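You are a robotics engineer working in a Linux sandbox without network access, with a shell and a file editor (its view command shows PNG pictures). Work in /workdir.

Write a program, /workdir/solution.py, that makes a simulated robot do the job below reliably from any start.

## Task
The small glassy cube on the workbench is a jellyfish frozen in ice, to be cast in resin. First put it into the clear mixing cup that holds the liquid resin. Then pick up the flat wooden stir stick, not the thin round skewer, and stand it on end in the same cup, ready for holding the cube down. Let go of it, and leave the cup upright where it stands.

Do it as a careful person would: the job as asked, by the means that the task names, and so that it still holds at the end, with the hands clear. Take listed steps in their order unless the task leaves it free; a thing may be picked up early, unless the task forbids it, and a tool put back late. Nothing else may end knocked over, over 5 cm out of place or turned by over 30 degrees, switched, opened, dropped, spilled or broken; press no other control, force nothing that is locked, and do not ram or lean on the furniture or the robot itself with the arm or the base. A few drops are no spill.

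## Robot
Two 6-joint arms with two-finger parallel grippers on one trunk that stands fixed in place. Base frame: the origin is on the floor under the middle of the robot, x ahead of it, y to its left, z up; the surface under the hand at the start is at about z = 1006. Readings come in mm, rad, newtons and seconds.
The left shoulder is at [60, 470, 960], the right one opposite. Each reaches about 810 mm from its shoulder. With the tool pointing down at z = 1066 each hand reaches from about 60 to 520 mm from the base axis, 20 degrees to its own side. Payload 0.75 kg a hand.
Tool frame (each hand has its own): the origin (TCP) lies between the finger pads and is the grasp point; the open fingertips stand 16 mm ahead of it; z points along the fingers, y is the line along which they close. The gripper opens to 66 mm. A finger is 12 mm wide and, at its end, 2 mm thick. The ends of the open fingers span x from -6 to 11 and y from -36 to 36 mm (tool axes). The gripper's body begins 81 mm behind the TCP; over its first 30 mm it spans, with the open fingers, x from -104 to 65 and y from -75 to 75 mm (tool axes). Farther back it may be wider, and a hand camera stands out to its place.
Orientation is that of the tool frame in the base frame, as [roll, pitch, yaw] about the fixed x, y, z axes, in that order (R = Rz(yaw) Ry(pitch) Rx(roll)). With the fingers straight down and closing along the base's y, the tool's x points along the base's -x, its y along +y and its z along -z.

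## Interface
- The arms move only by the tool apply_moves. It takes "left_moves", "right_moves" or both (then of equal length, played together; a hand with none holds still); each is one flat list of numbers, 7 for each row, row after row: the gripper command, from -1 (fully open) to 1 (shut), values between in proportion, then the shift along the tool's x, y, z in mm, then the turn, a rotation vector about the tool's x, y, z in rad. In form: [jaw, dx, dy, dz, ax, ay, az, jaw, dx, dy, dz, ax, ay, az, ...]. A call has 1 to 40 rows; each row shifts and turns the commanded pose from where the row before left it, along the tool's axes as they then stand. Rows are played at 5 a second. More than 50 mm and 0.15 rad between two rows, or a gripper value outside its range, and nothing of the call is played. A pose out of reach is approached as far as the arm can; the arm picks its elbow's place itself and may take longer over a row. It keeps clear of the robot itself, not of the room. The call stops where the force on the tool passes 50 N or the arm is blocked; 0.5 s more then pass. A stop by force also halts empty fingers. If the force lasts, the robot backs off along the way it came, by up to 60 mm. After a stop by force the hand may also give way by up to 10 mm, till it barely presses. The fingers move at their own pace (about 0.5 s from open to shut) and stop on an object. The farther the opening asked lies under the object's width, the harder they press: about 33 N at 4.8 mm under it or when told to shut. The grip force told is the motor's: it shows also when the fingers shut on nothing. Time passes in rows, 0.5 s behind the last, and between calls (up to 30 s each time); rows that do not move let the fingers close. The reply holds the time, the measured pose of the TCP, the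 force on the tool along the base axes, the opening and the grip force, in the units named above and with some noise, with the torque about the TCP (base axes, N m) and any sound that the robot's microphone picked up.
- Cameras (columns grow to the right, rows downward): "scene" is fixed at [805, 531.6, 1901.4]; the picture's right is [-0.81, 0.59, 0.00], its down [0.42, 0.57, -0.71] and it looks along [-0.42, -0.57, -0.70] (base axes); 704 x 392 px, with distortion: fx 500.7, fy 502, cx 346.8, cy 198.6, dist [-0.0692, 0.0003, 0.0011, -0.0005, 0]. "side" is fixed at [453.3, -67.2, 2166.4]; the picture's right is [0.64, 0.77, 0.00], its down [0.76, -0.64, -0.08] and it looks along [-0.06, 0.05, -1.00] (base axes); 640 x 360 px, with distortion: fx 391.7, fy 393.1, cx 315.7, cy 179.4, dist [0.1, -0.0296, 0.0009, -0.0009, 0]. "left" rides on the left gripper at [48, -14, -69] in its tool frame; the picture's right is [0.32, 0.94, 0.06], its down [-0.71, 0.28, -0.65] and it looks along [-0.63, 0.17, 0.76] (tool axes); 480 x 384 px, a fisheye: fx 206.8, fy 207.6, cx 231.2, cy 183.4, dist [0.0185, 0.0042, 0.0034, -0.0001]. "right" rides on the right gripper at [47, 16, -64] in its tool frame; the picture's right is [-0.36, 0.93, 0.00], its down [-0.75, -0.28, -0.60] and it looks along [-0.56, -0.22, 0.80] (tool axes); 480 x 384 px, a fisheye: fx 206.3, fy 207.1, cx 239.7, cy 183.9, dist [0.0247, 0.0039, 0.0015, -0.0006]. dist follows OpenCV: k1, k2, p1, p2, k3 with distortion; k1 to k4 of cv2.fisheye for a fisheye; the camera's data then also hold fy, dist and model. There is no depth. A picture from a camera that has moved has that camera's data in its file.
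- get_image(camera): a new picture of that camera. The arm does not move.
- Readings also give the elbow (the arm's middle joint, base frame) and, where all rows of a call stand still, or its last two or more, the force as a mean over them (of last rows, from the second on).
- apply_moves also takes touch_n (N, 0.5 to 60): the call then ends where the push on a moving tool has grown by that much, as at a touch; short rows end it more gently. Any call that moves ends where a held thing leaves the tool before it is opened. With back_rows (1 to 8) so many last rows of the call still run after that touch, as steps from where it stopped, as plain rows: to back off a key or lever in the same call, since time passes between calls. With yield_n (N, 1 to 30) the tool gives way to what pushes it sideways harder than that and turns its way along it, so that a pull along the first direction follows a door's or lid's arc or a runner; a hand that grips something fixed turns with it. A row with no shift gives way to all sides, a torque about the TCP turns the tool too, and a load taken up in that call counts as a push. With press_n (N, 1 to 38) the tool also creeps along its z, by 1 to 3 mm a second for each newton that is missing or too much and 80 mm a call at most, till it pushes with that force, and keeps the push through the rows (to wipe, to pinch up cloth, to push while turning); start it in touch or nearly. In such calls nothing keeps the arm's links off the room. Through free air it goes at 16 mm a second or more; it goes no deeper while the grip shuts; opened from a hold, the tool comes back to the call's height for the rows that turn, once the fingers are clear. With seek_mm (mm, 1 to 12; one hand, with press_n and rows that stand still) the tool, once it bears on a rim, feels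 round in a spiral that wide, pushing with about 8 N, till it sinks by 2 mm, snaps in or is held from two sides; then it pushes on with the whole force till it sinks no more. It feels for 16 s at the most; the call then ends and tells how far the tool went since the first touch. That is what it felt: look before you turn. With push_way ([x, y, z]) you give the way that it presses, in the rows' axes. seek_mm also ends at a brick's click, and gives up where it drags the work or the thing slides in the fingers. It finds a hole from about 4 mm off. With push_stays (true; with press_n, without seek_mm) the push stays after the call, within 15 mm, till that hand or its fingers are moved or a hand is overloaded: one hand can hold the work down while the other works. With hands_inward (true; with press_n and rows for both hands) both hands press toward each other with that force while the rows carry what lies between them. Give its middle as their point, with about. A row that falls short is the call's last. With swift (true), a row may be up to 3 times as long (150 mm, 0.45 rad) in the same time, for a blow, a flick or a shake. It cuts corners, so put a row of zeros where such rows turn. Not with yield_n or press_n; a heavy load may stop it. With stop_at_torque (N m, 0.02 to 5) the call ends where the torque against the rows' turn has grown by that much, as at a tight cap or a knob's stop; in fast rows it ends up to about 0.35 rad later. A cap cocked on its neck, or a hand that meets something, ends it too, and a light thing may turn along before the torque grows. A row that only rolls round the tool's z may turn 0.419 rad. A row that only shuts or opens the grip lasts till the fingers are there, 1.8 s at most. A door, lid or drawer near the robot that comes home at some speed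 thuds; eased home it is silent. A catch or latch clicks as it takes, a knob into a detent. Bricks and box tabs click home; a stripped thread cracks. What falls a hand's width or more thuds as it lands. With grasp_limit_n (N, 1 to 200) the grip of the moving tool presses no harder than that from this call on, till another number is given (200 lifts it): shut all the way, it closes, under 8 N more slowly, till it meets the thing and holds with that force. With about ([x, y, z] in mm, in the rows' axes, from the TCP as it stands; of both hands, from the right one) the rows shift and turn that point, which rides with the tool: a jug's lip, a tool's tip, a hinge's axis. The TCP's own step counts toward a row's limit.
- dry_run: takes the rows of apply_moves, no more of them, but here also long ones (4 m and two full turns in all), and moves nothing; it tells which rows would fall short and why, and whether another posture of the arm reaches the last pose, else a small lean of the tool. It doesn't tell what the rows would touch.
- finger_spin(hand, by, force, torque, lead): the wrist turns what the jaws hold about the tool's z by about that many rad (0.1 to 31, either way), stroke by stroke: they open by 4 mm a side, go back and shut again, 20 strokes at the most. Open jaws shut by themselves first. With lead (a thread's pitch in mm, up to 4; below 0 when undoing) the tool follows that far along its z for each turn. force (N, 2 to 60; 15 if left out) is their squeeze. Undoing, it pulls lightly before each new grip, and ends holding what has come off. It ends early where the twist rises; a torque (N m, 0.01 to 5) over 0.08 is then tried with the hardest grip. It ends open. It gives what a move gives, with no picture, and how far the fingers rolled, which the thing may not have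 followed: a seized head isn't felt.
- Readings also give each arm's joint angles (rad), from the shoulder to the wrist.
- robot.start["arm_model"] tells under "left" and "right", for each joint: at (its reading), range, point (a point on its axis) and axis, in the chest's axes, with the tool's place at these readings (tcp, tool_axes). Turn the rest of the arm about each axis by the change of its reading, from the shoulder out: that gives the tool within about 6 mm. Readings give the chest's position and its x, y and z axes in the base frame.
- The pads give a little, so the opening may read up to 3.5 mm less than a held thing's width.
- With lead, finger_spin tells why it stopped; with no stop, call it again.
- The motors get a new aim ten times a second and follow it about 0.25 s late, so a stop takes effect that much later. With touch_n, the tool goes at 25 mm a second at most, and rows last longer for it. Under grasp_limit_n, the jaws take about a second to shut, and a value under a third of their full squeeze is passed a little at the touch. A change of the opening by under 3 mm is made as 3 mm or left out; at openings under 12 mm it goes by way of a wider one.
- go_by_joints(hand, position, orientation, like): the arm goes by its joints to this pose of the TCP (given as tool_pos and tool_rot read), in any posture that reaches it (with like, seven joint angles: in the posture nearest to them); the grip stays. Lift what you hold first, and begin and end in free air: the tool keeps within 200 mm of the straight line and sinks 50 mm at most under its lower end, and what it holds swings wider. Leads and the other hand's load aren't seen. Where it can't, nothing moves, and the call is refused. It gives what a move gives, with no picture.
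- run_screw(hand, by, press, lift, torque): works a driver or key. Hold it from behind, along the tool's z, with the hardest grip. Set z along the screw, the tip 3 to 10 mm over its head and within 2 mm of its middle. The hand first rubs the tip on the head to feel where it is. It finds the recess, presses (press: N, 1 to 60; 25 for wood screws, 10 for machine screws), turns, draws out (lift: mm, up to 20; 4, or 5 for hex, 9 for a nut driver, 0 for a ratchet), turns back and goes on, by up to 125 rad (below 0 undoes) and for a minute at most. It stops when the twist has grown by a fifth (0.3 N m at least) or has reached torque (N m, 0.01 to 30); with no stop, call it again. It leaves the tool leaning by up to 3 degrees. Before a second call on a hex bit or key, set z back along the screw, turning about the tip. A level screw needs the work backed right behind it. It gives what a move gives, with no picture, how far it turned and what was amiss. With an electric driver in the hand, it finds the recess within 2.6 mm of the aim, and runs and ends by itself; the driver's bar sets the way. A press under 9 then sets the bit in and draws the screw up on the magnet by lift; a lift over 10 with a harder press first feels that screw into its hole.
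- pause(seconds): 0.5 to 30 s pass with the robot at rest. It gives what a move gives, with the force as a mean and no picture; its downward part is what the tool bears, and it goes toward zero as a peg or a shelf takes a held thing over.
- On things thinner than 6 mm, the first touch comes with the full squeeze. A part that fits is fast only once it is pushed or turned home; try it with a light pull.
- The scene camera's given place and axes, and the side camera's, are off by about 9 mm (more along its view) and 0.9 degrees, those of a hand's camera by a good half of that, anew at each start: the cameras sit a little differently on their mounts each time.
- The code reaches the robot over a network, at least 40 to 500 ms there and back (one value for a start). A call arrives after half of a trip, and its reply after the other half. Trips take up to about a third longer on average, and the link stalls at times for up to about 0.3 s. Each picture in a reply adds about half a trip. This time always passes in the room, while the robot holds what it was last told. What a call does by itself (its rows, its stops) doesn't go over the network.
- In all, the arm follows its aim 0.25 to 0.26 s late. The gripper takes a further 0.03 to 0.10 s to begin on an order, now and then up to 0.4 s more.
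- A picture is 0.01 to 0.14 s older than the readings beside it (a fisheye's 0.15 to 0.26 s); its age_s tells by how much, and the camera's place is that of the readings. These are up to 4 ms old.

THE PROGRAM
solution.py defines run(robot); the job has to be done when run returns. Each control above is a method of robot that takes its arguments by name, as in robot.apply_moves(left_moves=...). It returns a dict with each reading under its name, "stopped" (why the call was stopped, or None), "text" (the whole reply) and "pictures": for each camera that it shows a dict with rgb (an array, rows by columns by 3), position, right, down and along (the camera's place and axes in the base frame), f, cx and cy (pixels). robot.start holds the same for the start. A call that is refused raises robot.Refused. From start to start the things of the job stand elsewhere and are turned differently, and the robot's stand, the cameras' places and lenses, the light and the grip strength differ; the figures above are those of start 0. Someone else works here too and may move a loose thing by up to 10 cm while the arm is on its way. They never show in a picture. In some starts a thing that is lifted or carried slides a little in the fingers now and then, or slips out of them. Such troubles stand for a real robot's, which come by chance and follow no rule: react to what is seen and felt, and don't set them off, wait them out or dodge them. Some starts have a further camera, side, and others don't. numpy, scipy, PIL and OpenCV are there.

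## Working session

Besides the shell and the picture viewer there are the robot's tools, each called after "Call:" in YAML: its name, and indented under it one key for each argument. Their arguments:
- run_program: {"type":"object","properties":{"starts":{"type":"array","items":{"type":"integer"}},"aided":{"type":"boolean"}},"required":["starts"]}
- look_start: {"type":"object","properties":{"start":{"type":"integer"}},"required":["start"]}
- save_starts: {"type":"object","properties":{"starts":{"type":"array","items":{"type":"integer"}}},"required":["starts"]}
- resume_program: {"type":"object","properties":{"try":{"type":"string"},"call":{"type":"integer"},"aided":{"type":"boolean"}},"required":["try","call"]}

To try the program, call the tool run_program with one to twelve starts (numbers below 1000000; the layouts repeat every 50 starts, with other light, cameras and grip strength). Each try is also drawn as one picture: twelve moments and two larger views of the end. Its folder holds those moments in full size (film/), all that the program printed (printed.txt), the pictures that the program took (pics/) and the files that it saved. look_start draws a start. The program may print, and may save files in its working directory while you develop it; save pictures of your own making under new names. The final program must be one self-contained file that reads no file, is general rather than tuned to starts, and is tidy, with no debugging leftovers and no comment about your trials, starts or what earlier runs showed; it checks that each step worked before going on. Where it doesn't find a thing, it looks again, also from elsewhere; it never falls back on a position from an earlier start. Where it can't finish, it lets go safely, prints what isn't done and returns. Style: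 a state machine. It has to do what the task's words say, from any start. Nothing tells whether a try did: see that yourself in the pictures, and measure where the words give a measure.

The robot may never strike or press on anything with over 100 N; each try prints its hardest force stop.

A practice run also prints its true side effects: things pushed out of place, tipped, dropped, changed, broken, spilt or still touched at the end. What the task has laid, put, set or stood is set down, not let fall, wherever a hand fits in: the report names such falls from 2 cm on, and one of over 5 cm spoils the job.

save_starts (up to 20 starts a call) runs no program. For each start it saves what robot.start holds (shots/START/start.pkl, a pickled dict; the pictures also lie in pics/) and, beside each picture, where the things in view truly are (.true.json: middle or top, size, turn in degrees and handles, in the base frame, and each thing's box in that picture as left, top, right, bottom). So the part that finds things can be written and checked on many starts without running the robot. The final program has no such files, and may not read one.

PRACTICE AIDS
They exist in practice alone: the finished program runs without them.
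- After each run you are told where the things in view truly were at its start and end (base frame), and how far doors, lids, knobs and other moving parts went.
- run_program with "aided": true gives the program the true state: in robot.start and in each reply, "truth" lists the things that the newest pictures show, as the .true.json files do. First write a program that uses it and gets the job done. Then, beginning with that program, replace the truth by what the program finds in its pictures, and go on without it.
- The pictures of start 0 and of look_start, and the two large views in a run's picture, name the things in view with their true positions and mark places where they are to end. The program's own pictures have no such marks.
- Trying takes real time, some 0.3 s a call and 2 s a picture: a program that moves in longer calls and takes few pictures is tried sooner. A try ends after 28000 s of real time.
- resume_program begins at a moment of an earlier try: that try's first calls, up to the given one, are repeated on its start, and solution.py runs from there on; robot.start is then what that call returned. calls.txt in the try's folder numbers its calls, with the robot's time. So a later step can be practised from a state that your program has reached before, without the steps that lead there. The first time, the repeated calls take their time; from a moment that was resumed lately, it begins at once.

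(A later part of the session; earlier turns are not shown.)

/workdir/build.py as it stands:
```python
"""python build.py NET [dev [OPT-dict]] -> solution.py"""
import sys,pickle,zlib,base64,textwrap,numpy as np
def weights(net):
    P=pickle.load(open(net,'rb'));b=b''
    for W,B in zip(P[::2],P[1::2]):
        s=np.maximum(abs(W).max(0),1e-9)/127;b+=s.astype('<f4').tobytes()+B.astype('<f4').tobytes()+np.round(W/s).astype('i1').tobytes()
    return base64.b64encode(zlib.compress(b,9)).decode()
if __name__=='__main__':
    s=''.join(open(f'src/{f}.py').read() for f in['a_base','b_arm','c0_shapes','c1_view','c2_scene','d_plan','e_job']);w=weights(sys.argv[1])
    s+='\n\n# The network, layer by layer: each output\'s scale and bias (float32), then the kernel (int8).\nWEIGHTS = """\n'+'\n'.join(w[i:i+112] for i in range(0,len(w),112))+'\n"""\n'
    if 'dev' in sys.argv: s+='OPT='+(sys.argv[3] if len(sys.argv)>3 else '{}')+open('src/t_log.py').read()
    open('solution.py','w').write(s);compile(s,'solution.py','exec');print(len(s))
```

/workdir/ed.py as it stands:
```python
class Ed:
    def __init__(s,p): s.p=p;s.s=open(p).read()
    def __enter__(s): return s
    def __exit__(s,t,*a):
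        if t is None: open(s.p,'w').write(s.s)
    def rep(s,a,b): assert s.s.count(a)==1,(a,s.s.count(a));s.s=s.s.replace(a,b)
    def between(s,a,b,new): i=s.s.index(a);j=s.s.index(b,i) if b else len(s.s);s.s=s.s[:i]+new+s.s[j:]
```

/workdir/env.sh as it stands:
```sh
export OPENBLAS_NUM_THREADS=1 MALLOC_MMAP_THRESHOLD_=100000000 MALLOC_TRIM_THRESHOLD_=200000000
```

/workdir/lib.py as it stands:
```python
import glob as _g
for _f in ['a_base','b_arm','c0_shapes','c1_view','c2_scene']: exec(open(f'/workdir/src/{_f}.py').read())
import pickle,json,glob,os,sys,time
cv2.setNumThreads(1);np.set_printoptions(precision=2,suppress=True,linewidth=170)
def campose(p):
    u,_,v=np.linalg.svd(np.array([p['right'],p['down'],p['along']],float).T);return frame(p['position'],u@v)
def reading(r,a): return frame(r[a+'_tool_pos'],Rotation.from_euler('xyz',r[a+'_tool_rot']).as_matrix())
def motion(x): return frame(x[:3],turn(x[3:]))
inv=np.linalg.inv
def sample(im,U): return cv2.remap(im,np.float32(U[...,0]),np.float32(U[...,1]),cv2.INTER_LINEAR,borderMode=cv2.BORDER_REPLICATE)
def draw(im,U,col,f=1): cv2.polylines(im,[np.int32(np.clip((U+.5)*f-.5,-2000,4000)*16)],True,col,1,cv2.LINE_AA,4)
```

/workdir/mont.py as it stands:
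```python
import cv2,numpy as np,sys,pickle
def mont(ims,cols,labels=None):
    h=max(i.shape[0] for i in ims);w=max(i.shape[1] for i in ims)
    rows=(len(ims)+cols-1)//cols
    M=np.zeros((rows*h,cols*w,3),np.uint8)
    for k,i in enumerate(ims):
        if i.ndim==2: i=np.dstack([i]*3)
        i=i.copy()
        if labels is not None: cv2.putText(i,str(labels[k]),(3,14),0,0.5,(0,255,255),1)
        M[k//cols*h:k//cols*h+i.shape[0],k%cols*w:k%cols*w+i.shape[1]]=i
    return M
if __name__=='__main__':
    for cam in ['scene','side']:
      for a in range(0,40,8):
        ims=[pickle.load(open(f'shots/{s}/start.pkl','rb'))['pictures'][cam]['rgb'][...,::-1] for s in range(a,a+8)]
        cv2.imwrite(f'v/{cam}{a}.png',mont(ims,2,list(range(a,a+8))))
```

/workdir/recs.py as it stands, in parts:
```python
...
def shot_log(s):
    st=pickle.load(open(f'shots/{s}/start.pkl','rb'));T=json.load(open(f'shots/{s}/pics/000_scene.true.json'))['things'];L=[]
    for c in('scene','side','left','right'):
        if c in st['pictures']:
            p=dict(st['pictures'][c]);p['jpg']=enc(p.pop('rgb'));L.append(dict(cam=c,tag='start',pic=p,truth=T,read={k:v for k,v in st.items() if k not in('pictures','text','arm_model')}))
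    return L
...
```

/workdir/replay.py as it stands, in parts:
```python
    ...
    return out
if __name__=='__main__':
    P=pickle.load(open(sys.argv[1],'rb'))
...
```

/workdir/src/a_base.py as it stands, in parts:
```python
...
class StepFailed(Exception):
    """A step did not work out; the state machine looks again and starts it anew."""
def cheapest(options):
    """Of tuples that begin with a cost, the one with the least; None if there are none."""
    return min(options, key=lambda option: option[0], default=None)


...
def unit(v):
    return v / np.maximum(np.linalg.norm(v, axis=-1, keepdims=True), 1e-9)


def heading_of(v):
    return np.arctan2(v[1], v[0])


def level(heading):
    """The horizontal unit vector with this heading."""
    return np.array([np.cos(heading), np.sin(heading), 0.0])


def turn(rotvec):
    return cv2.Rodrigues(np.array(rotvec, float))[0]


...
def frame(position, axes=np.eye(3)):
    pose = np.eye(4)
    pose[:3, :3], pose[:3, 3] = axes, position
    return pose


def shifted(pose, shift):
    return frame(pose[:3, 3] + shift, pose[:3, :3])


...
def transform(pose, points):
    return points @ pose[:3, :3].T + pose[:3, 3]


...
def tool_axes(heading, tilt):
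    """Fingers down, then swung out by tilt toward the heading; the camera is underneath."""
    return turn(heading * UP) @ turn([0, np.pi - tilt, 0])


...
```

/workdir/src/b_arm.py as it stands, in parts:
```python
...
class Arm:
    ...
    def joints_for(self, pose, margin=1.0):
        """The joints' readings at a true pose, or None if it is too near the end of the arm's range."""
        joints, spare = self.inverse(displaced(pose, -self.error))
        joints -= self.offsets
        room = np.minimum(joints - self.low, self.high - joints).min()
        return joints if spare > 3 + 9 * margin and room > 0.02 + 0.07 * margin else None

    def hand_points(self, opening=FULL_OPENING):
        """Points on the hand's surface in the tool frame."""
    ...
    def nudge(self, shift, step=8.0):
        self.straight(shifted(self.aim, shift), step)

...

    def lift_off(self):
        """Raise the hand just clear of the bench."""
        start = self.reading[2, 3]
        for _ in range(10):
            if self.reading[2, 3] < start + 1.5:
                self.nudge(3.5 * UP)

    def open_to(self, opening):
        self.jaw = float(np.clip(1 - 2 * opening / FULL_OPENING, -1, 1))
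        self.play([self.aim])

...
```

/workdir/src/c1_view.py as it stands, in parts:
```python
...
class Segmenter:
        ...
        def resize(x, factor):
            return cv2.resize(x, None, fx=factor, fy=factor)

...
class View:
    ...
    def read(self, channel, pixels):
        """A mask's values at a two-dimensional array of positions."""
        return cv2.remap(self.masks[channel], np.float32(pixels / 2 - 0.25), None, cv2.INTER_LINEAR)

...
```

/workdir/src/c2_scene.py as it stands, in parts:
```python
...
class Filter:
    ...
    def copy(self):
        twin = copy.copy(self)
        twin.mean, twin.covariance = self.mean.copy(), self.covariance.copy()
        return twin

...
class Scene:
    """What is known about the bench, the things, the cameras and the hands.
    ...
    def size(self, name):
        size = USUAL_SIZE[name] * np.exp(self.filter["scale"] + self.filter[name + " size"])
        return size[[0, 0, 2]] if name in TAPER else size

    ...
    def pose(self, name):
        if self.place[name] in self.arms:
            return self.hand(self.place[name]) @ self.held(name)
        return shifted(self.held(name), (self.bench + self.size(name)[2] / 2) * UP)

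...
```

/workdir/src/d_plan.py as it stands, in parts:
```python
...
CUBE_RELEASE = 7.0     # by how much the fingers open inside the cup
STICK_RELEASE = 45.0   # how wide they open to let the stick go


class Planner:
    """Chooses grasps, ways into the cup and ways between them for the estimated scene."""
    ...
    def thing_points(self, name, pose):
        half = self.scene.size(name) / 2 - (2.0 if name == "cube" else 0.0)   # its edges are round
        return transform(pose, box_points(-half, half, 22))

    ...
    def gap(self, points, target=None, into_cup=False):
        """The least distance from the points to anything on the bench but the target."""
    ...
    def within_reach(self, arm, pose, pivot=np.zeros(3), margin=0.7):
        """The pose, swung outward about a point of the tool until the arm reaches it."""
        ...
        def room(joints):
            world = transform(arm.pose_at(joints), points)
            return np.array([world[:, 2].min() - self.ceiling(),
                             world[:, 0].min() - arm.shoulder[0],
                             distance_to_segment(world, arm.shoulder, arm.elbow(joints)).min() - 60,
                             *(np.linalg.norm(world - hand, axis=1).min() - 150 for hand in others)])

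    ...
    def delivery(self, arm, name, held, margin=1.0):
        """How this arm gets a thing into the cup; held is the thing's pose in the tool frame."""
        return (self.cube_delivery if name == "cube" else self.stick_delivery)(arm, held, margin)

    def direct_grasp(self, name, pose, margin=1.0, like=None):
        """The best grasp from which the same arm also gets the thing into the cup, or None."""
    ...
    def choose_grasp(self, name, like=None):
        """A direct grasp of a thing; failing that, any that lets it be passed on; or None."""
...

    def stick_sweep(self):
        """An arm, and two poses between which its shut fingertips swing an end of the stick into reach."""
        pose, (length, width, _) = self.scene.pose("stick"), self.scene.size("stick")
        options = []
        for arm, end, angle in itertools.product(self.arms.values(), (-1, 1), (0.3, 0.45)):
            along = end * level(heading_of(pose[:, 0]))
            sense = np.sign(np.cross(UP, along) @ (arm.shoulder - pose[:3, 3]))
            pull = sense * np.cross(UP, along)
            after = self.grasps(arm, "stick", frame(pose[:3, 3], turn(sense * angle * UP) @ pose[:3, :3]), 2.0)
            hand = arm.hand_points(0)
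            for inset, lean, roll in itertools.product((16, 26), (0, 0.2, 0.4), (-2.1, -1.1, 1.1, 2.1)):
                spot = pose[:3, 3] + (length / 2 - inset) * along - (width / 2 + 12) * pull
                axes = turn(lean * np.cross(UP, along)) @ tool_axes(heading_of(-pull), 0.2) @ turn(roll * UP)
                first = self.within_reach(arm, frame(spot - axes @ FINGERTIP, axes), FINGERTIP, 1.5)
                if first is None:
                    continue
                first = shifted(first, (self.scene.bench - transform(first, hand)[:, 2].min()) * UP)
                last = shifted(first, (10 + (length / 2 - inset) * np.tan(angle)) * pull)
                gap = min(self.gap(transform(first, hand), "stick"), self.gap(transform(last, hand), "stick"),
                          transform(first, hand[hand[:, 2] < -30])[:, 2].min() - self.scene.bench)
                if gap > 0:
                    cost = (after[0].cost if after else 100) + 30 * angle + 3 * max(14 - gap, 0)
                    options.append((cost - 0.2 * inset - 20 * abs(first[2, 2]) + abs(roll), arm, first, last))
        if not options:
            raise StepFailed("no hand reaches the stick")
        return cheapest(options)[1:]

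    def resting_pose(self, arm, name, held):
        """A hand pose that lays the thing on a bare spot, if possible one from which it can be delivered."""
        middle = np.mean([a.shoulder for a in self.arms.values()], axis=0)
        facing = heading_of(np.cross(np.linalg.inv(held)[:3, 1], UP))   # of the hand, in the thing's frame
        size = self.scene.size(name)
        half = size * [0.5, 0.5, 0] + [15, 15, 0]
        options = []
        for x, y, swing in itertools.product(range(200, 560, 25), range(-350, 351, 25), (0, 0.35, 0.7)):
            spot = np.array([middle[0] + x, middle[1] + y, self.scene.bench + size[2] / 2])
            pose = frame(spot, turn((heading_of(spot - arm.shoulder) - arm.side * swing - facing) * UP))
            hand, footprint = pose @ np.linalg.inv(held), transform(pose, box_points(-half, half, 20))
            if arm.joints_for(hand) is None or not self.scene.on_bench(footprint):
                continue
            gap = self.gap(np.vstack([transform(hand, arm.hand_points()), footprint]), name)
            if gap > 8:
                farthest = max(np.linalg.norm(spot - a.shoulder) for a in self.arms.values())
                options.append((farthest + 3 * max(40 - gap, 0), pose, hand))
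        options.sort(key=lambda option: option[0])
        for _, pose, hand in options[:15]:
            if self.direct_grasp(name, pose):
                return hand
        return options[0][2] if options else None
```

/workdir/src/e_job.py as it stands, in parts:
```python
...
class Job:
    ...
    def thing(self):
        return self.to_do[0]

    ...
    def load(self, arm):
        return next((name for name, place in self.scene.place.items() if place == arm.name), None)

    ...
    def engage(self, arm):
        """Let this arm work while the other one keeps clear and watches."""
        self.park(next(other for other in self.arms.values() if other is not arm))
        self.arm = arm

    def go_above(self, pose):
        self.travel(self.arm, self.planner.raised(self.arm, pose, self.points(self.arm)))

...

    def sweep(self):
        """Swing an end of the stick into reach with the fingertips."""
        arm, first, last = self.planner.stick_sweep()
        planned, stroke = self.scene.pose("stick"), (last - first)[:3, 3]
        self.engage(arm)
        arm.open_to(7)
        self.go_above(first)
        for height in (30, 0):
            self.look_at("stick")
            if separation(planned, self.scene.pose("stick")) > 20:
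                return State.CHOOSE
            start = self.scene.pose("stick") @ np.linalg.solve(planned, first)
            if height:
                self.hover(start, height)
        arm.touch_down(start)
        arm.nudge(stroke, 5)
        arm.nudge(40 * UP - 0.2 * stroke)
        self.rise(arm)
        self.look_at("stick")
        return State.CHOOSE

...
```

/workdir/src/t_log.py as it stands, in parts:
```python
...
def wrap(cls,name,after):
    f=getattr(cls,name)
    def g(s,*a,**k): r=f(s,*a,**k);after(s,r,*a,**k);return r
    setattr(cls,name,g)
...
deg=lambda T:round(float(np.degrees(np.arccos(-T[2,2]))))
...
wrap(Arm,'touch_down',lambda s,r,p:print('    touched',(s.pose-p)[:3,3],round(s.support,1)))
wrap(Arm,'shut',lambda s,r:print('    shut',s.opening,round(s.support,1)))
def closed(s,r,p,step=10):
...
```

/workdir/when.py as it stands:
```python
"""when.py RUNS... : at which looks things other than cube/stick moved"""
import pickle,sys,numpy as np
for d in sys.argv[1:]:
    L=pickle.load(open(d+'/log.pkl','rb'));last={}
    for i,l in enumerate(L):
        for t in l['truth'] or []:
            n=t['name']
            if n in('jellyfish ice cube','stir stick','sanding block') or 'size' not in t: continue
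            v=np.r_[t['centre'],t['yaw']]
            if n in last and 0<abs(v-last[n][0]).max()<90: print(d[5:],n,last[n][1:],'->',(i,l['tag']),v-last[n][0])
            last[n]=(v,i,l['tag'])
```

```bash
cd /workdir && . ./env.sh && cat > plantest.py <<'E'
"""python plantest.py N [thing...]: move a thing by <=10 cm in logged scenes; is there still a plan?"""
from lib import *
exec(open('src/d_plan.py').read())
from types import SimpleNamespace as NS
from multiprocessing import Pool
def scenes():
    if not os.path.exists('scenes.pkl'):
        S={}
        for f in sorted(glob.glob('runs/02[4-9]*/log.pkl')+glob.glob('runs/03[01]*/log.pkl')+glob.glob('runs/020*/log.pkl')):
            E=[l['est'] for l in pickle.load(open(f,'rb')) if 'est' in l and 'room' in l['est']];A=[e for e in E if all(p=='bench' for p in e['place'].values())];B=[e for e in E if e['place']['stick']=='bench']
            if A: S[int(f.split('start')[1][:-8])%50]=dict(A[-1],room=B[-4]['room'])
        pickle.dump(S,open('scenes.pkl','wb'))
    return pickle.load(open('scenes.pkl','rb'))
def build(s):
    e=SC[s];r=NS(start=pickle.load(open(f'shots/{s}/start.pkl','rb')));arms={n:Arm(r,n) for n in('left','right')};S=Scene(arms,['scene','left','right']);S.filter['bench']=e['bench']
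    for n,T in e['pose'].items():
        S.filter[n+' size']=np.log(e['size'][n]/USUAL_SIZE[n]);S.put(n,'bench',frame(T[:3,3]*[1,1,0],T[:3,:3]),np.ones(6));S.spots.extend(transform(T,SHAPES[n]*e['size'][n])[:,:2])
    C=S.clutter
    for k in C.KINDS:
        t=cv2.morphologyEx(np.unpackbits(e['room'][k])[:C.weight.size].reshape(C.weight.shape),cv2.MORPH_CLOSE,C.NOOK);o,i=(cv2.distanceTransform(c,cv2.DIST_L2,5) for c in(1-t,t));C.room[k]=4*np.minimum(o-i+t-.5,50)
    return S,Planner(S,arms)
def trial(a):
    s,n,k=a;S,P=build(s);g=np.random.default_rng([s,k]);x=S.filter[n].copy()
    for _ in range(200*(k>0)):
        d=np.r_[g.uniform(40,100)*level(g.uniform(0,7)),g.normal(0,.25)*UP];S.filter[n]=x+d
        if P.gap(P.thing_points(n,S.pose(n)) if n!='cup' else transform(S.pose(n),SHAPES[n]*S.size(n)),n)>5: break
    else: S.filter[n]=x
    S.spots.extend(transform(S.pose(n),SHAPES[n]*S.size(n))[:,:2]);d=(S.filter[n]-x)[[0,1,5]];res=[]
    for m in('cube','stick'):
        if n in(m,'cup'):
            r=''
            for _ in range(5):
                G=P.choose_grasp(m)
                if G or m=='cube': break
                try: arm,f,l=P.stick_sweep()
                except StepFailed: break
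                r+='s';p=transform(f,FINGERTIP)*[1,1,0];q=transform(l,FINGERTIP)*[1,1,0];T=S.held(m);c,h=T[:3,3],heading_of(T[:,0]);drag=abs((p-c)@level(h+np.pi/2))<8;u=(p-c)@level(h)
                for t in np.linspace(0,1,60):
                    z=p+t*(q-p);N=level(h+np.pi/2)
                    if drag: c=c+((z-c)@level(h)-u)*level(h);w=(z-c)@N
                    else: u=(z-c)@level(h);v=(z-c)@N;w=-np.sign(v)*max(14-abs(v),0)*(abs(u)<105)
                    c=c+w*N/(1+u*u/3000);h+=w*u/(3000+u*u)
                S.put(m,'bench',frame(c,turn(h*UP)),np.ones(6))
            if not G: r+='NOGRASP'
            else:
                held=inv(G.pose)@S.pose(m)
                if any(P.delivery(G.arm,m,held,mm) for mm in(.8,0)): r+='ok'
                else:
                    H=P.resting_pose(G.arm,m,held);r+='NOREST' if H is None else 'relay' if P.direct_grasp(m,H@held,.3) else 'NODELIV'
            res.append(m+':'+r)
        S.place[m]='cup'
    return s,n,k,' '.join(res),d
if __name__=='__main__':
    import collections
    SC=scenes();J=[(s,n,k) for s in sorted(SC) for n in sys.argv[2:] or('cube','stick','cup') for k in range(1,int(sys.argv[1])+1)] or[(s,'cup',0) for s in SC]
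    with Pool(2) as p: O=p.map(trial,J,1)
    for k,v in sorted(collections.Counter((o[1],o[3]) for o in O).items()): print(k,v,[(o[0],o[2],*map(int,o[4][:2])) for o in O if(o[1],o[3])==k][:9] if 'NO' in k[1] else '')
E
time python plantest.py 4
```

```text
('cube', 'cube:ok') 155 
('cube', 'cube:relay') 1 
('cup', 'cube:NODELIV stick:sok') 1 [(30, 2, -11, 87)]
('cup', 'cube:ok stick:NOREST') 2 [(0, 4, -2, 92), (28, 1, 58, 15)]
('cup', 'cube:ok stick:ok') 142 
('cup', 'cube:ok stick:sok') 11 
('stick', 'stick:NOGRASP') 9 [(3, 4, 36, -34), (10, 2, 43, 71), (24, 1, 29, 50), (30, 1, 68, 55), (30, 2, 68, 50), (31, 1, 73, 56), (31, 2, 68, 58), (31, 3, 56, 73), (31, 4, 81, 51)]
('stick', 'stick:ok') 115 
('stick', 'stick:sNOGRASP') 3 [(4, 3, 62, 55), (19, 1, 18, 73), (30, 3, 38, 27)]
('stick', 'stick:sok') 21 
('stick', 'stick:ssok') 2 
('stick', 'stick:sssok') 3 
('stick', 'stick:sssssNOGRASP') 3 [(0, 4, 8, 91), (19, 2, 19, 49), (32, 1, 17, -78)]
real	4m51.703s
user	9m34.714s
sys	0m0.368s
```

```bash
cd /workdir && . ./env.sh; cat > vplan.py <<'E'
import plantest as pt
from plantest import *
from mont import mont
pt.SC=scenes();keep=[];b=pt.build
def bb(s): keep.append(b(s));return keep[-1]
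pt.build=bb;ims=[];T_=[]
for a in eval(sys.argv[1]):
    o=trial(a);S,P=keep[-1];g=S.clutter.grid;im=np.full(g.shape,255,'u1')
    for k,c in(('low',(0,0,255)),('tall',(0,200,200))): im[S.clutter.room[k]<0]=c
    im=cv2.resize(im,None,fx=2,fy=2,interpolation=0);px=lambda p:np.int32(((p[...,:2]-g[0,0,:2])/4+.5)*2)[...,::-1]
    for n in('stick','cup','tin'): cv2.polylines(im,[cv2.convexHull(px(transform(S.pose(n),SHAPES[n]*S.size(n))))],True,(0,120,0))
    for A in S.arms.values(): cv2.circle(im,tuple(map(int,px(A.shoulder))),int(np.sqrt(595**2-(S.bench+216-A.shoulder[2])**2)/2),(255,0,0))
    c=px(S.pose('stick')[:3,3]);x=max(c[0]-115,0);ims.append(im[140:360,x:x+230]);T_.append(f'{a[0]} {o[3][-12:]}')
cv2.imwrite('v/a.png',mont(ims,6,T_))
E
python vplan.py "[(s,'stick',k) for s,k in [(3,4),(10,2),(24,1),(30,1),(31,1),(31,3),(4,3),(19,1),(30,3),(0,4),(19,2),(32,1)]]"
```

```text
(no output)
```

View /workdir/v/a.png

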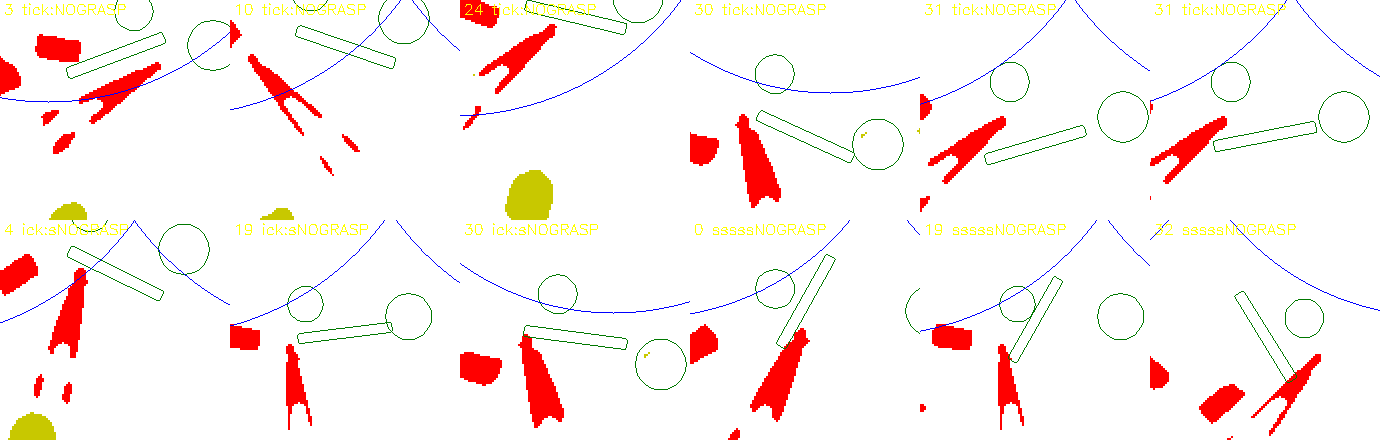

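```bash
cd /workdir && . ./env.sh && rm -rf src_bak4 && cp -r src src_bak4 && python - <<'E'
from ed import Ed
with Ed('src/d_plan.py') as e:
    e.between('''    def stick_sweep(''','''    def resting_pose(''','''    def fingertip_stroke(self, spot, stroke):
        """The best way to set shut fingertips on a spot and draw them along; None if there is none."""
        options = []
        for arm, swing, tilt, roll in itertools.product(self.arms.values(), (-1.6, -0.8, 0, 0.8, 1.6),
                                                        (0.15, 0.4, 0.65), (-1.6, -0.8, 0, 0.8, 1.6)):
            axes = tool_axes(heading_of(spot - arm.shoulder) + swing, tilt) @ turn((roll + swing) * UP)
            pose = self.within_reach(arm, frame(spot - axes @ FINGERTIP, axes), FINGERTIP, 1.5)
            if pose is None or arm.joints_for(shifted(pose, stroke)) is None:
                continue
            hand = arm.hand_points(0)
            pose = shifted(pose, spot - min(transform(pose, hand), key=lambda point: point[2]))
            points = transform(pose, hand)
            gap = min(self.gap(np.vstack([points + part * stroke for part in (0, 0.5, 1)]), "stick"),
                      points[hand[:, 2] < -30, 2].min() - spot[2])
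            if gap > 3:
                options.append((3 * max(15 - gap, 0) + 30 * (1 + pose[2, 2]) + abs(roll), arm, pose))
        return cheapest(options)

    def stick_drag(self):
        """An arm, a pose and a stroke by which fingertips draw the stick to where it can be gripped."""
        pose, (length, _, height) = self.scene.pose("stick"), self.scene.size("stick")
        least_gap = min(self.gap(self.thing_points("stick", pose), "stick") - 3, 0)
        along, options = pose[:3, 0], []
        for offset, way, heading in itertools.product(length * np.array([-0.4, -0.2, 0, 0.2, 0.4]), (35, 70),
                                                      np.arange(12) * np.pi / 6):
            spot, stroke = pose[:3, 3] + offset * along, way * turn(heading * UP) @ along
            # The stick trails behind the fingertips like a cart behind its drawbar.
            swing = turn(np.arctan2(offset * way * np.sin(heading),
                                    length ** 2 / 14 + offset * (offset + way * np.cos(heading) / 2)) * UP)
            after = frame(spot + stroke - offset * swing @ along, swing @ pose[:3, :3])
            swept = np.vstack([self.thing_points("stick", p) for p in (after, (pose + after) / 2)])
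            gap = self.gap(swept, "stick")
            if gap > least_gap and (touch := self.fingertip_stroke(spot + height / 2 * UP, stroke)):
                cost, arm, start = touch
                grasps = self.grasps(arm, "stick", after, 2.0)
                cost += grasps[0].cost + 60 / len(grasps) ** 0.5 if grasps else np.linalg.norm(after[:3, 3] - arm.shoulder)
                options.append((cost + 0.2 * way + 3 * max(3 - gap, 0), arm, start, stroke))
        if not options:
            raise StepFailed("no hand reaches the stick")
        return cheapest(options)[1:]

''')
with Ed('plantest.py') as e:
    e.rep("arm,f,l=P.stick_sweep()","arm,f,l=P.stick_drag();l=shifted(f,l)")
E
time python plantest.py 4 stick;  time python plantest.py 0
```

```text
('stick', 'stick:NOGRASP') 7 [(19, 1, 18, 73), (19, 3, 22, 54), (31, 1, 73, 56), (31, 2, 68, 58), (31, 3, 56, 73), (31, 4, 81, 51), (32, 1, 17, -78)]
('stick', 'stick:ok') 115 
('stick', 'stick:sok') 30 
('stick', 'stick:ssok') 3 
('stick', 'stick:sssok') 1 
('cup', 'cube:ok stick:ok') 36 
('cup', 'cube:ok stick:sok') 2 
('cup', 'cube:ok stick:sssok') 1 
real	4m50.252s
user	9m30.011s
sys	0m0.186s

real	0m57.440s
user	1m47.627s
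sys	0m0.131s
```

```bash
cd /workdir && . ./env.sh && python - <<'E'
from ed import Ed
with Ed('src/d_plan.py') as e:
    e.between('''    def fingertip_stroke(''','''    def resting_pose(''','''    def touches(self, arm, spot):
        """Poses in which the arm's shut fingertips rest on a spot."""
        hand, angles = arm.hand_points(DRAG_OPENING), np.linspace(-1.6, 1.6, 5)
        for swing, tilt, roll in itertools.product(angles, (0.15, 0.4, 0.65), angles):
            axes = tool_axes(heading_of(spot - arm.shoulder) + swing, tilt) @ turn((roll + swing) * UP)
            pose = self.within_reach(arm, frame(spot - axes @ FINGERTIP, axes), FINGERTIP, 1.5)
            if pose is not None:
                pose = shifted(pose, (spot[2] - transform(pose, hand)[:, 2].min()) * UP)
                points = transform(pose, hand)
                if min(self.gap(points, "stick"), points[hand[:, 2] < -30, 2].min() - spot[2] - 8) > 3:
                    yield pose

    def strokes(self, offset):
        """Free strokes of fingertips that rest on the stick this far from its middle, and where they leave it."""
        pose, length = self.scene.pose("stick"), self.scene.size("stick")[0]
        least_gap = min(self.gap(self.thing_points("stick", pose), "stick") - 3, 0)
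        for way, heading in itertools.product((35, 70), np.arange(12) * np.pi / 6):
            ahead, aside, _ = stroke = way * level(heading)
            # The stick trails the fingertips as a cart does its drawbar.
            swing = turn(np.arctan2(offset * aside, length ** 2 / 14 + offset * (offset + ahead / 2)) * UP)
            after = pose @ frame([offset, 0, 0] + stroke - offset * swing[:, 0], swing)
            gap = self.gap(np.vstack([self.thing_points("stick", p) for p in (after, (pose + after) / 2)]), "stick")
            if gap > least_gap:
                yield 0.2 * way + 3 * max(3 - gap, 0), pose[:3, :3] @ stroke, after

    def stick_drag(self):
        """An arm, a pose and a stroke by which fingertips draw the stick to where it can be gripped."""
        pose, (length, _, height) = self.scene.pose("stick"), self.scene.size("stick")
        options = []
        for arm, offset in itertools.product(self.arms.values(), np.linspace(-0.4, 0.4, 5) * length):
            starts = list(self.touches(arm, transform(pose, np.array([offset, 0, height / 2]))))
            hand = arm.hand_points(DRAG_OPENING)
            for cost, stroke, after in self.strokes(offset) if starts else ():
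                grasps = self.grasps(arm, "stick", after, 2.0)
                cost += (grasps[0].cost + 60 / np.sqrt(len(grasps)) if grasps
                         else np.linalg.norm(after[:3, 3] - arm.shoulder))
                for start in starts:
                    gap = min(self.gap(transform(start, hand) + part * stroke, "stick") for part in (0, 0.5, 1))
                    if gap > 3 and arm.joints_for(shifted(start, stroke)) is not None:
                        options.append((cost + 3 * max(15 - gap, 0) + 30 * start[2, 2], arm, start, stroke))
        if not options:
            raise StepFailed("no hand reaches the stick")
        return cheapest(options)[1:]

''')
    e.rep('''STICK_RELEASE = 45.0   # how wide they open to let the stick go
''','''STICK_RELEASE = 45.0   # how wide they open to let the stick go
DRAG_OPENING = 4.0     # how far apart they stand on top of it
''')
with Ed('src/e_job.py') as e:
    e.s=e.s.replace('SWEEP','DRAG')
    e.between('''    def sweep(''','''        self.go_above(first)''','''    def drag(self):
        """Draw the stick into reach with the fingertips."""
        arm, first, stroke = self.planner.stick_drag()
        planned = self.scene.pose("stick")
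        self.engage(arm)
        arm.open_to(DRAG_OPENING)
''')
    e.rep('''        arm.nudge(stroke, 5)
        arm.nudge(40 * UP - 0.2 * stroke)
''','''        arm.wipe(stroke)
        arm.lift_off()
''')
with Ed('src/b_arm.py') as e:
    e.rep('''    def lift_off(''','''    def wipe(self, stroke):
        """Move level along the bench in short stages, keeping up a light push on it."""
        goal = self.pose[:3, 3] + stroke
        for _ in range(20):
            rest = (goal - self.pose[:3, 3]) * [1, 1, 0]
            if np.linalg.norm(rest) < 4:
                break
            relief = np.clip((self.support - 1.2 * FRICTION) / 2, -3, 3)
            self.nudge(min(np.linalg.norm(rest), 8) * unit(rest) + relief * UP)

    def lift_off(''')
with Ed('src/t_log.py') as e:
    e.rep("wrap(Arm,'shut'","""wrap(Planner,'stick_drag',lambda s,r:print('    drag',r[0].name,'tilt',deg(r[1]),'at',transform(np.linalg.solve(s.scene.pose('stick'),r[1]),FINGERTIP),'stroke',r[2]@s.scene.pose('stick')[:3,:3],r[2]))
wrap(Arm,'nudge',lambda s,r,d,step=0:s.robot.tag=='drag' and print('      nudge',d,s.pose[:3,3],round(s.support)))
wrap(Arm,'shut'""")
with Ed('plantest.py') as e:
    e.rep("if 'NO' in k[1] else ''","if 'NO' in k[1] or v<4 else ''")
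E
time python plantest.py 0; python build.py nets/r2.pkl dev "dict(tour=2)"
```

```text
('cup', 'cube:ok stick:ok') 36 
('cup', 'cube:ok stick:sok') 2 [(30, 0, 0, 0), (34, 0, 0, 0)]
('cup', 'cube:ok stick:sssssNOGRASP') 1 [(32, 0, 0, 0)]
342690
real	0m42.489s
user	1m19.615s
sys	0m0.114s
```

Call:
run_program:
  starts: [430,432,434]
  aided: true

```text
start 430: the program ran to its end; ended at 341 s after 284 calls; force stops 0; side effects: none; picture: runs/036_start430/film.png
truly, at the start (base frame, mm): jellyfish ice cube middle [558.0, -275.0, 1042.0], turned 96.0 degrees; mixing cup middle [687.0, -372.0, 1088.0], turned -86.0 degrees; stir stick middle [600.0, -572.0, 1024.0], turned -93.0 degrees; stick tin middle [544.0, -578.0, 1080.0], turned -55.0 degrees; measuring beaker middle [642.0, 402.0, 1060.0], turned -87.0 degrees; blue dye bottle cap middle [671.0, -277.0, 1135.0], turned -50.0 degrees; blue dye bottle middle [671.0, -277.0, 1081.0], turned -50.0 degrees
truly, at the end (base frame, mm): jellyfish ice cube middle [699.0, -368.0, 1097.0], turned -67.0 degrees; mixing cup middle [686.0, -374.0, 1088.0], turned -86.0 degrees; stir stick middle [657.0, -388.0, 1127.0], turned 69.0 degrees; stick tin middle [515.0, -573.0, 1080.0], turned -52.0 degrees; blue dye bottle cap middle [671.0, -277.0, 1135.0], turned -50.0 degrees; measuring beaker middle [642.0, 402.0, 1060.0], turned -87.0 degrees
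truly, parts that move: kitchen scale tare button slides from 0 (shut) to 2 (open) mm: -0 at the start, -0 to -0 on the way, -0 at the end
Done: put the cube into the cup
Done: stand the stir stick in the cup

start 432: the program ran to its end; ended at 274 s after 272 calls; force stops 0; side effects: none; picture: runs/036_start432/film.png
truly, at the start (base frame, mm): jellyfish ice cube middle [445.0, 26.0, 964.0], turned 179.0 degrees; mixing cup middle [678.0, -136.0, 1010.0], turned -142.0 degrees; stir stick middle [642.0, -358.0, 946.0], turned -89.0 degrees; stick tin middle [591.0, -342.0, 1001.0], turned -141.0 degrees; ice cube mould middle [591.0, 561.0, 969.0], turned -65.0 degrees; kitchen scale tare button middle [574.0, 277.0, 964.0], slid to -0.0 (shut 0.0, open 2.0); measuring beaker middle [575.0, 670.0, 978.0], turned -66.0 degrees; kitchen scale middle [642.0, 359.0, 953.0], turned -72.0 degrees
truly, at the end (base frame, mm): jellyfish ice cube middle [691.0, -132.0, 1019.0], turned 108.0 degrees; mixing cup middle [678.0, -135.0, 1010.0], turned -142.0 degrees; stir stick middle [647.0, -144.0, 1047.0], turned -158.0 degrees; stick tin middle [564.0, -346.0, 1001.0], turned -147.0 degrees; kitchen scale tare button middle [574.0, 277.0, 964.0], slid to -0.0 (shut 0.0, open 2.0)
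truly, parts that move: kitchen scale tare button slides from 0 (shut) to 2 (open) mm: -0 at the start, -0 to -0 on the way, -0 at the end; curing box drawer slides from 0 (shut) to 131 (open) mm: 0 at the start, 0 to 0 on the way, 0 at the end; vacuum chamber lid turns from 0 (shut) to 105 (open) degrees: -0 at the start, -0 to -0 on the way, -0 at the end; curing box start button slides from 0 (shut) to 2 (open) mm: -0 at the start, -0 to -0 on the way, -0 at the end
Done: put the cube into the cup
Done: stand the stir stick in the cup

start 434: the program ran to its end; ended at 625 s after 623 calls; force stops 0; side effects: none; picture: runs/036_start434/film.png
truly, at the start (base frame, mm): jellyfish ice cube middle [455.0, -66.0, 1006.0], turned 44.0 degrees; mixing cup middle [645.0, -174.0, 1052.0], turned 21.0 degrees; stir stick middle [629.0, -413.0, 988.0], turned -85.0 degrees; stick tin middle [572.0, -406.0, 1044.0], turned -81.0 degrees; measuring beaker middle [586.0, 548.0, 1023.0], turned -42.0 degrees; ice cube mould middle [635.0, 437.0, 1014.0], turned -27.0 degrees
truly, at the end (base frame, mm): jellyfish ice cube middle [657.0, -168.0, 1061.0], turned 20.0 degrees; mixing cup middle [645.0, -174.0, 1052.0], turned 21.0 degrees; stir stick middle [617.0, -189.0, 1089.0], turned 165.0 degrees; stick tin middle [559.0, -406.0, 1044.0], turned -82.0 degrees
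truly, parts that move: kitchen scale tare button slides from 0 (shut) to 2 (open) mm: -0 at the start, -0 to -0 on the way, -0 at the end; curing box drawer slides from 0 (shut) to 131 (open) mm: 0 at the start, 0 to 0 on the way, 0 at the end
Done: put the cube into the cup
Done: stand the stir stick in the cup
```

```bash
cd /workdir && . ./env.sh && python when.py runs/036*; for s in 430 432 434; do echo == $s; sed -n '/^DRAG/,/^LIFT/p' runs/036_start$s/out.txt | grep "drag\|nudge\|touched\|^CHOOSE\|None" | sed 's/array//g; s/  */ /g' | cut -c1-110 | head -48; done; python - <<'E'
import pickle
for s in(430,432,434):
    L=pickle.load(open(f'runs/036_start{s}/log.pkl','rb'));last=None
    for i,l in enumerate(L):
        for t in l['truth']:
            if t['name']=='stir stick' and (t['centre'],t['yaw'])!=last and l['tag'] in('start','drag','approach','grip'): last=(t['centre'],t['yaw']);print(s,i,l['tag'],last)
E
```

```text
036_start430 stick tin (67, 'drag') -> (68, 'drag') [-24.   5.   0.   4.]
036_start430 stick tin (87, 'grip') -> (88, 'lift') [-5.  0.  0. -1.]
036_start430 mixing cup (99, 'carry') -> (100, 'verify') [-1. -2.  0.  0.]
036_start432 mixing cup (47, 'carry') -> (48, 'verify') [0. 1. 0. 0.]
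036_start432 stick tin (67, 'drag') -> (68, 'drag') [-26.  -3.   0.  -6.]
036_start432 stick tin (91, 'grip') -> (92, 'lift') [-1. -1.  0.  0.]
036_start434 bamboo skewer (67, 'drag') -> (68, 'drag') [8. 1. 0. 5.]
036_start434 bamboo skewer (147, 'drag') -> (148, 'drag') [1. 0. 0. 1.]
036_start434 stick tin (187, 'drag') -> (188, 'drag') [-12.   0.   0.  -1.]
036_start434 stick tin (207, 'grip') -> (208, 'lift') [-1.  0.  0.  0.]
== 430
 drag right tilt 11 at [83. 0. 2.8] stroke [17.5 30.3 0. ] [-29.5 18.9 0. ]
 nudge [ 0.2 0.9 -20.5] [ 605. -487.5 1040.1] 6
 nudge [-0. 0. -3.] [ 604.7 -487.6 1040. ] 7
 nudge [-0. 0. -3.] [ 604.4 -487.6 1040.3] 9
 nudge [-0. 0. -3.] [ 604.1 -487.7 1040.3] 9
 nudge [-0. 0. -3.] [ 604.1 -487.7 1040.3] 11
 nudge [0. 0. 2.] [ 603.9 -487.7 1040.3] 6
 touched [ 3.5 -1.4 -2.4] 6.4
 nudge [-6.7 4.3 -3. ] [ 597.2 -486.8 1039.8] 11
 nudge [-6.3 5. -1.2] [ 590.8 -483.3 1039.8] 10
 nudge [-6. 5.3 -1.4] [ 584.8 -478.2 1039.8] 11
 nudge [-5.9 5.4 -0.9] [ 578.1 -473. 1040.2] 13
 nudge [-3.7 4.1 -0.3] [ 575.2 -469.7 1039.9] 12
 nudge [0. 0. 3.5] [ 572.8 -467.4 1040.2] 0
 nudge [0. 0. 3.5] [ 570.9 -464.6 1041.2] -5
 nudge [0. 0. 3.5] [ 570.9 -464.5 1045.5] -5
CHOOSE 144 t 168.4 cpu 22.7
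 grasp ('right', 24, 'tilt', 16, ([ 570. , -478.7, 1040.8]), 'changed', None, 'tip', ([ -40.5, 4.9, -171.8]), 
 touched [ 0.3 0.2 -0.8] 5.2
== 432
 drag right tilt 11 at [-82.6 -0. 2.9] stroke [-60.6 35. 0. ] [-33.9 -61.2 0. ]
 nudge [ -2.1 -1.9 -20. ] [ 640.2 -440.2 962.5] 10
 nudge [-0. -0. -3.] [ 640. -440.3 962.5] 11
 nudge [-0. -0. -3.] [ 640. -440.3 962.5] 12
 nudge [0. 0. 2.] [ 640.1 -440.3 962.6] 5
 touched [2.8 4.7 0. ] 4.7
 nudge [-3.9 -7. -3. ] [ 637.3 -441.7 962.6] 12
 nudge [-3.7 -7.1 -0.8] [ 633.8 -446.7 962.6] 13
 nudge [-3.6 -7.1 0.1] [ 629.8 -454.9 962.4] 11
 nudge [-3.6 -7.1 -1. ] [ 625.9 -460.6 962.6] 11
 nudge [-3.5 -7.2 -1.2] [ 623.5 -467. 962.7] 12
 nudge [-3.6 -7.2 -0.8] [ 620.7 -474.4 962.5] 12
 nudge [-3.8 -7.1 -0.8] [ 616.3 -481.5 962.6] 13
 nudge [-3.6 -7.1 -0.2] [ 612.9 -489.1 962.4] 13
 nudge [-3.8 -7. -0. ] [ 610.1 -495.6 962.4] 12
 nudge [-3.9 -5.9 -0.5] [ 606.4 -502.9 962.7] 12
 nudge [0. 0. 3.5] [ 605.6 -504.3 962.6] 4
 nudge [0. 0. 3.5] [ 602.1 -512.5 962.7] -4
 nudge [0. 0. 3.5] [ 600.8 -513.1 963.9] -6
 nudge [0. 0. 3.5] [ 600.6 -512.8 966.3] -7
CHOOSE 144 t 144.9 cpu 26.3
 grasp ('right', 45, 'tilt', 30, ([ 607.7, -497.8, 960.2]), 'changed', None, 'tip', ([ -65.3, -2.8, -150.9]), 
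 touched [-0.3 -1. 3.3] 3.1
 touched [0.4 4.1 1.3] 2.2
== 434
 drag right tilt 37 at [-83.2 0. 4.2] stroke [ 35. -60.6 0. ] [56.8 40.9 0. ]
 nudge [ 1.1 0. -17.7] [ 634.9 -507.5 1014.9] 3
 nudge [-0.5 0.9 -6.7] [ 634.1 -507.8 1006.4] 2
 nudge [-0. 1.1 -3. ] [ 632.6 -507. 1001.5] 2
 nudge [ 0. 0. -3.] [ 632.7 -506.8 1000.6] 3
 nudge [ 0. 0. -3.] [ 633. -506.7 1000.4] 3
 nudge [ 0. 0. -3.] [ 633.4 -506.7 1000. ] 4
 nudge [ 0. 0. -3.] [ 633.4 -506.7 999.9] 6
 nudge [ 0. 0. -3.] [ 633.3 -506.7 999.8] 6
 nudge [ 0. 0. -3.] [ 633.2 -506.7 999.7] 8
 nudge [ 0. 0. -3.] [ 633.2 -506.8 999.6] 9
 nudge [ 0. 0. -3.] [ 633.3 -506.9 999.8] 11
 nudge [0. 0. 2.] [ 633.3 -506.9 999.8] 7
 nudge [0. 0. 2.] [ 633.3 -506.8 999.8] 5
 touched [-0.8 -0.8 1.6] 5.3
 nudge [ 6.5 4.7 -3. ] [ 635.5 -503.6 1000.3] -1
 nudge [ 6.6 4.6 -3. ] [ 643.6 -498.5 999.9] 2
 nudge [ 6.5 4.6 -3. ] [ 649.4 -494.8 999.6] 3
 nudge [ 6.5 4.6 -3. ] [ 656.7 -491.2 999.4] 5
 nudge [ 6.4 4.8 -3. ] [ 663.3 -487.7 999.3] 6
 nudge [ 6.2 5.1 -3. ] [ 668.8 -483.7 998.9] 6
 nudge [ 6.1 5.1 -3. ] [ 675.3 -478.9 998.9] 9
 nudge [ 6. 5.3 -2.3] [ 681.5 -475.2 998.7] 10
 nudge [ 5.4 5.9 -1.6] [ 688. -470.2 998.3] 9
 nudge [ 2. 4.3 -2.1] [ 690.9 -467.5 998.2] 11
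 nudge [0. 0. 3.5] [ 691. -467.1 998.4] 8
 nudge [0. 0. 3.5] [ 691.2 -466.6 998.9] 6
 nudge [0. 0. 3.5] [ 691. -466. 999.] 5
 nudge [0. 0. 3.5] [ 690. -464.4 999.2] 3
 nudge [0. 0. 3.5] [ 690. -463.9 999.4] 1
 nudge [0. 0. 3.5] [ 689.1 -462.7 999.2] 1
 nudge [0. 0. 3.5] [ 687.8 -459.1 999.8] -2
CHOOSE 160 t 163.2 cpu 26.8
 grasp None
 grasp None
 drag right tilt 37 at [-83.3 0. 4.2] stroke [-35. 60.6 0. ] [-56.4 -41.4 0. ]
 nudge [ 0.6 -0. -17.9] [ 691.1 -457.8 1001.4] 5
 nudge [-0. 0. -3.] [ 691.7 -457.3 999.6] 9
 nudge [-0. 0. -3.] [ 692.1 -457.1 999.5] 9
 nudge [-0. -0. -3.] [ 692.2 -457.1 999.3] 9
 nudge [-0. -0. -3.] [ 692.4 -457.1 999.2] 13
 nudge [0. 0. 2.] [ 692.3 -457. 999.2] 10
 nudge [0. 0. 2.] [ 692.3 -456.9 999.2] 2
 touched [3.2 0.4 0.5] 2.2
 nudge [-6.4 -4.7 -3. ] [ 686.6 -457.5 999.1] 10
 nudge [-6.2 -5. -1.6] [ 681.3 -459.7 999.3] 11
 nudge [-6.1 -5.2 -1.3] [ 675. -463.5 999.2] 9
 nudge [-6. -5.3 -1.9] [ 669.2 -468.2 999.2] 10
430 0 start ([600.0, -572.0, 1024.0], -93.0)
430 68 drag ([571.0, -550.0, 1024.0], -90.0)
432 0 start ([642.0, -358.0, 946.0], -89.0)
432 68 drag ([615.0, -419.0, 946.0], -91.0)
434 0 start ([629.0, -413.0, 988.0], -85.0)
434 68 drag ([684.0, -364.0, 988.0], -84.0)
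434 88 drag ([624.0, -409.0, 988.0], -85.0)
434 108 drag ([682.0, -359.0, 988.0], -85.0)
434 128 drag ([623.0, -405.0, 988.0], -86.0)
434 148 drag ([690.0, -400.0, 988.0], -86.0)
434 168 drag ([628.0, -445.0, 988.0], -86.0)
434 188 drag ([606.0, -448.0, 988.0], -97.0)
```

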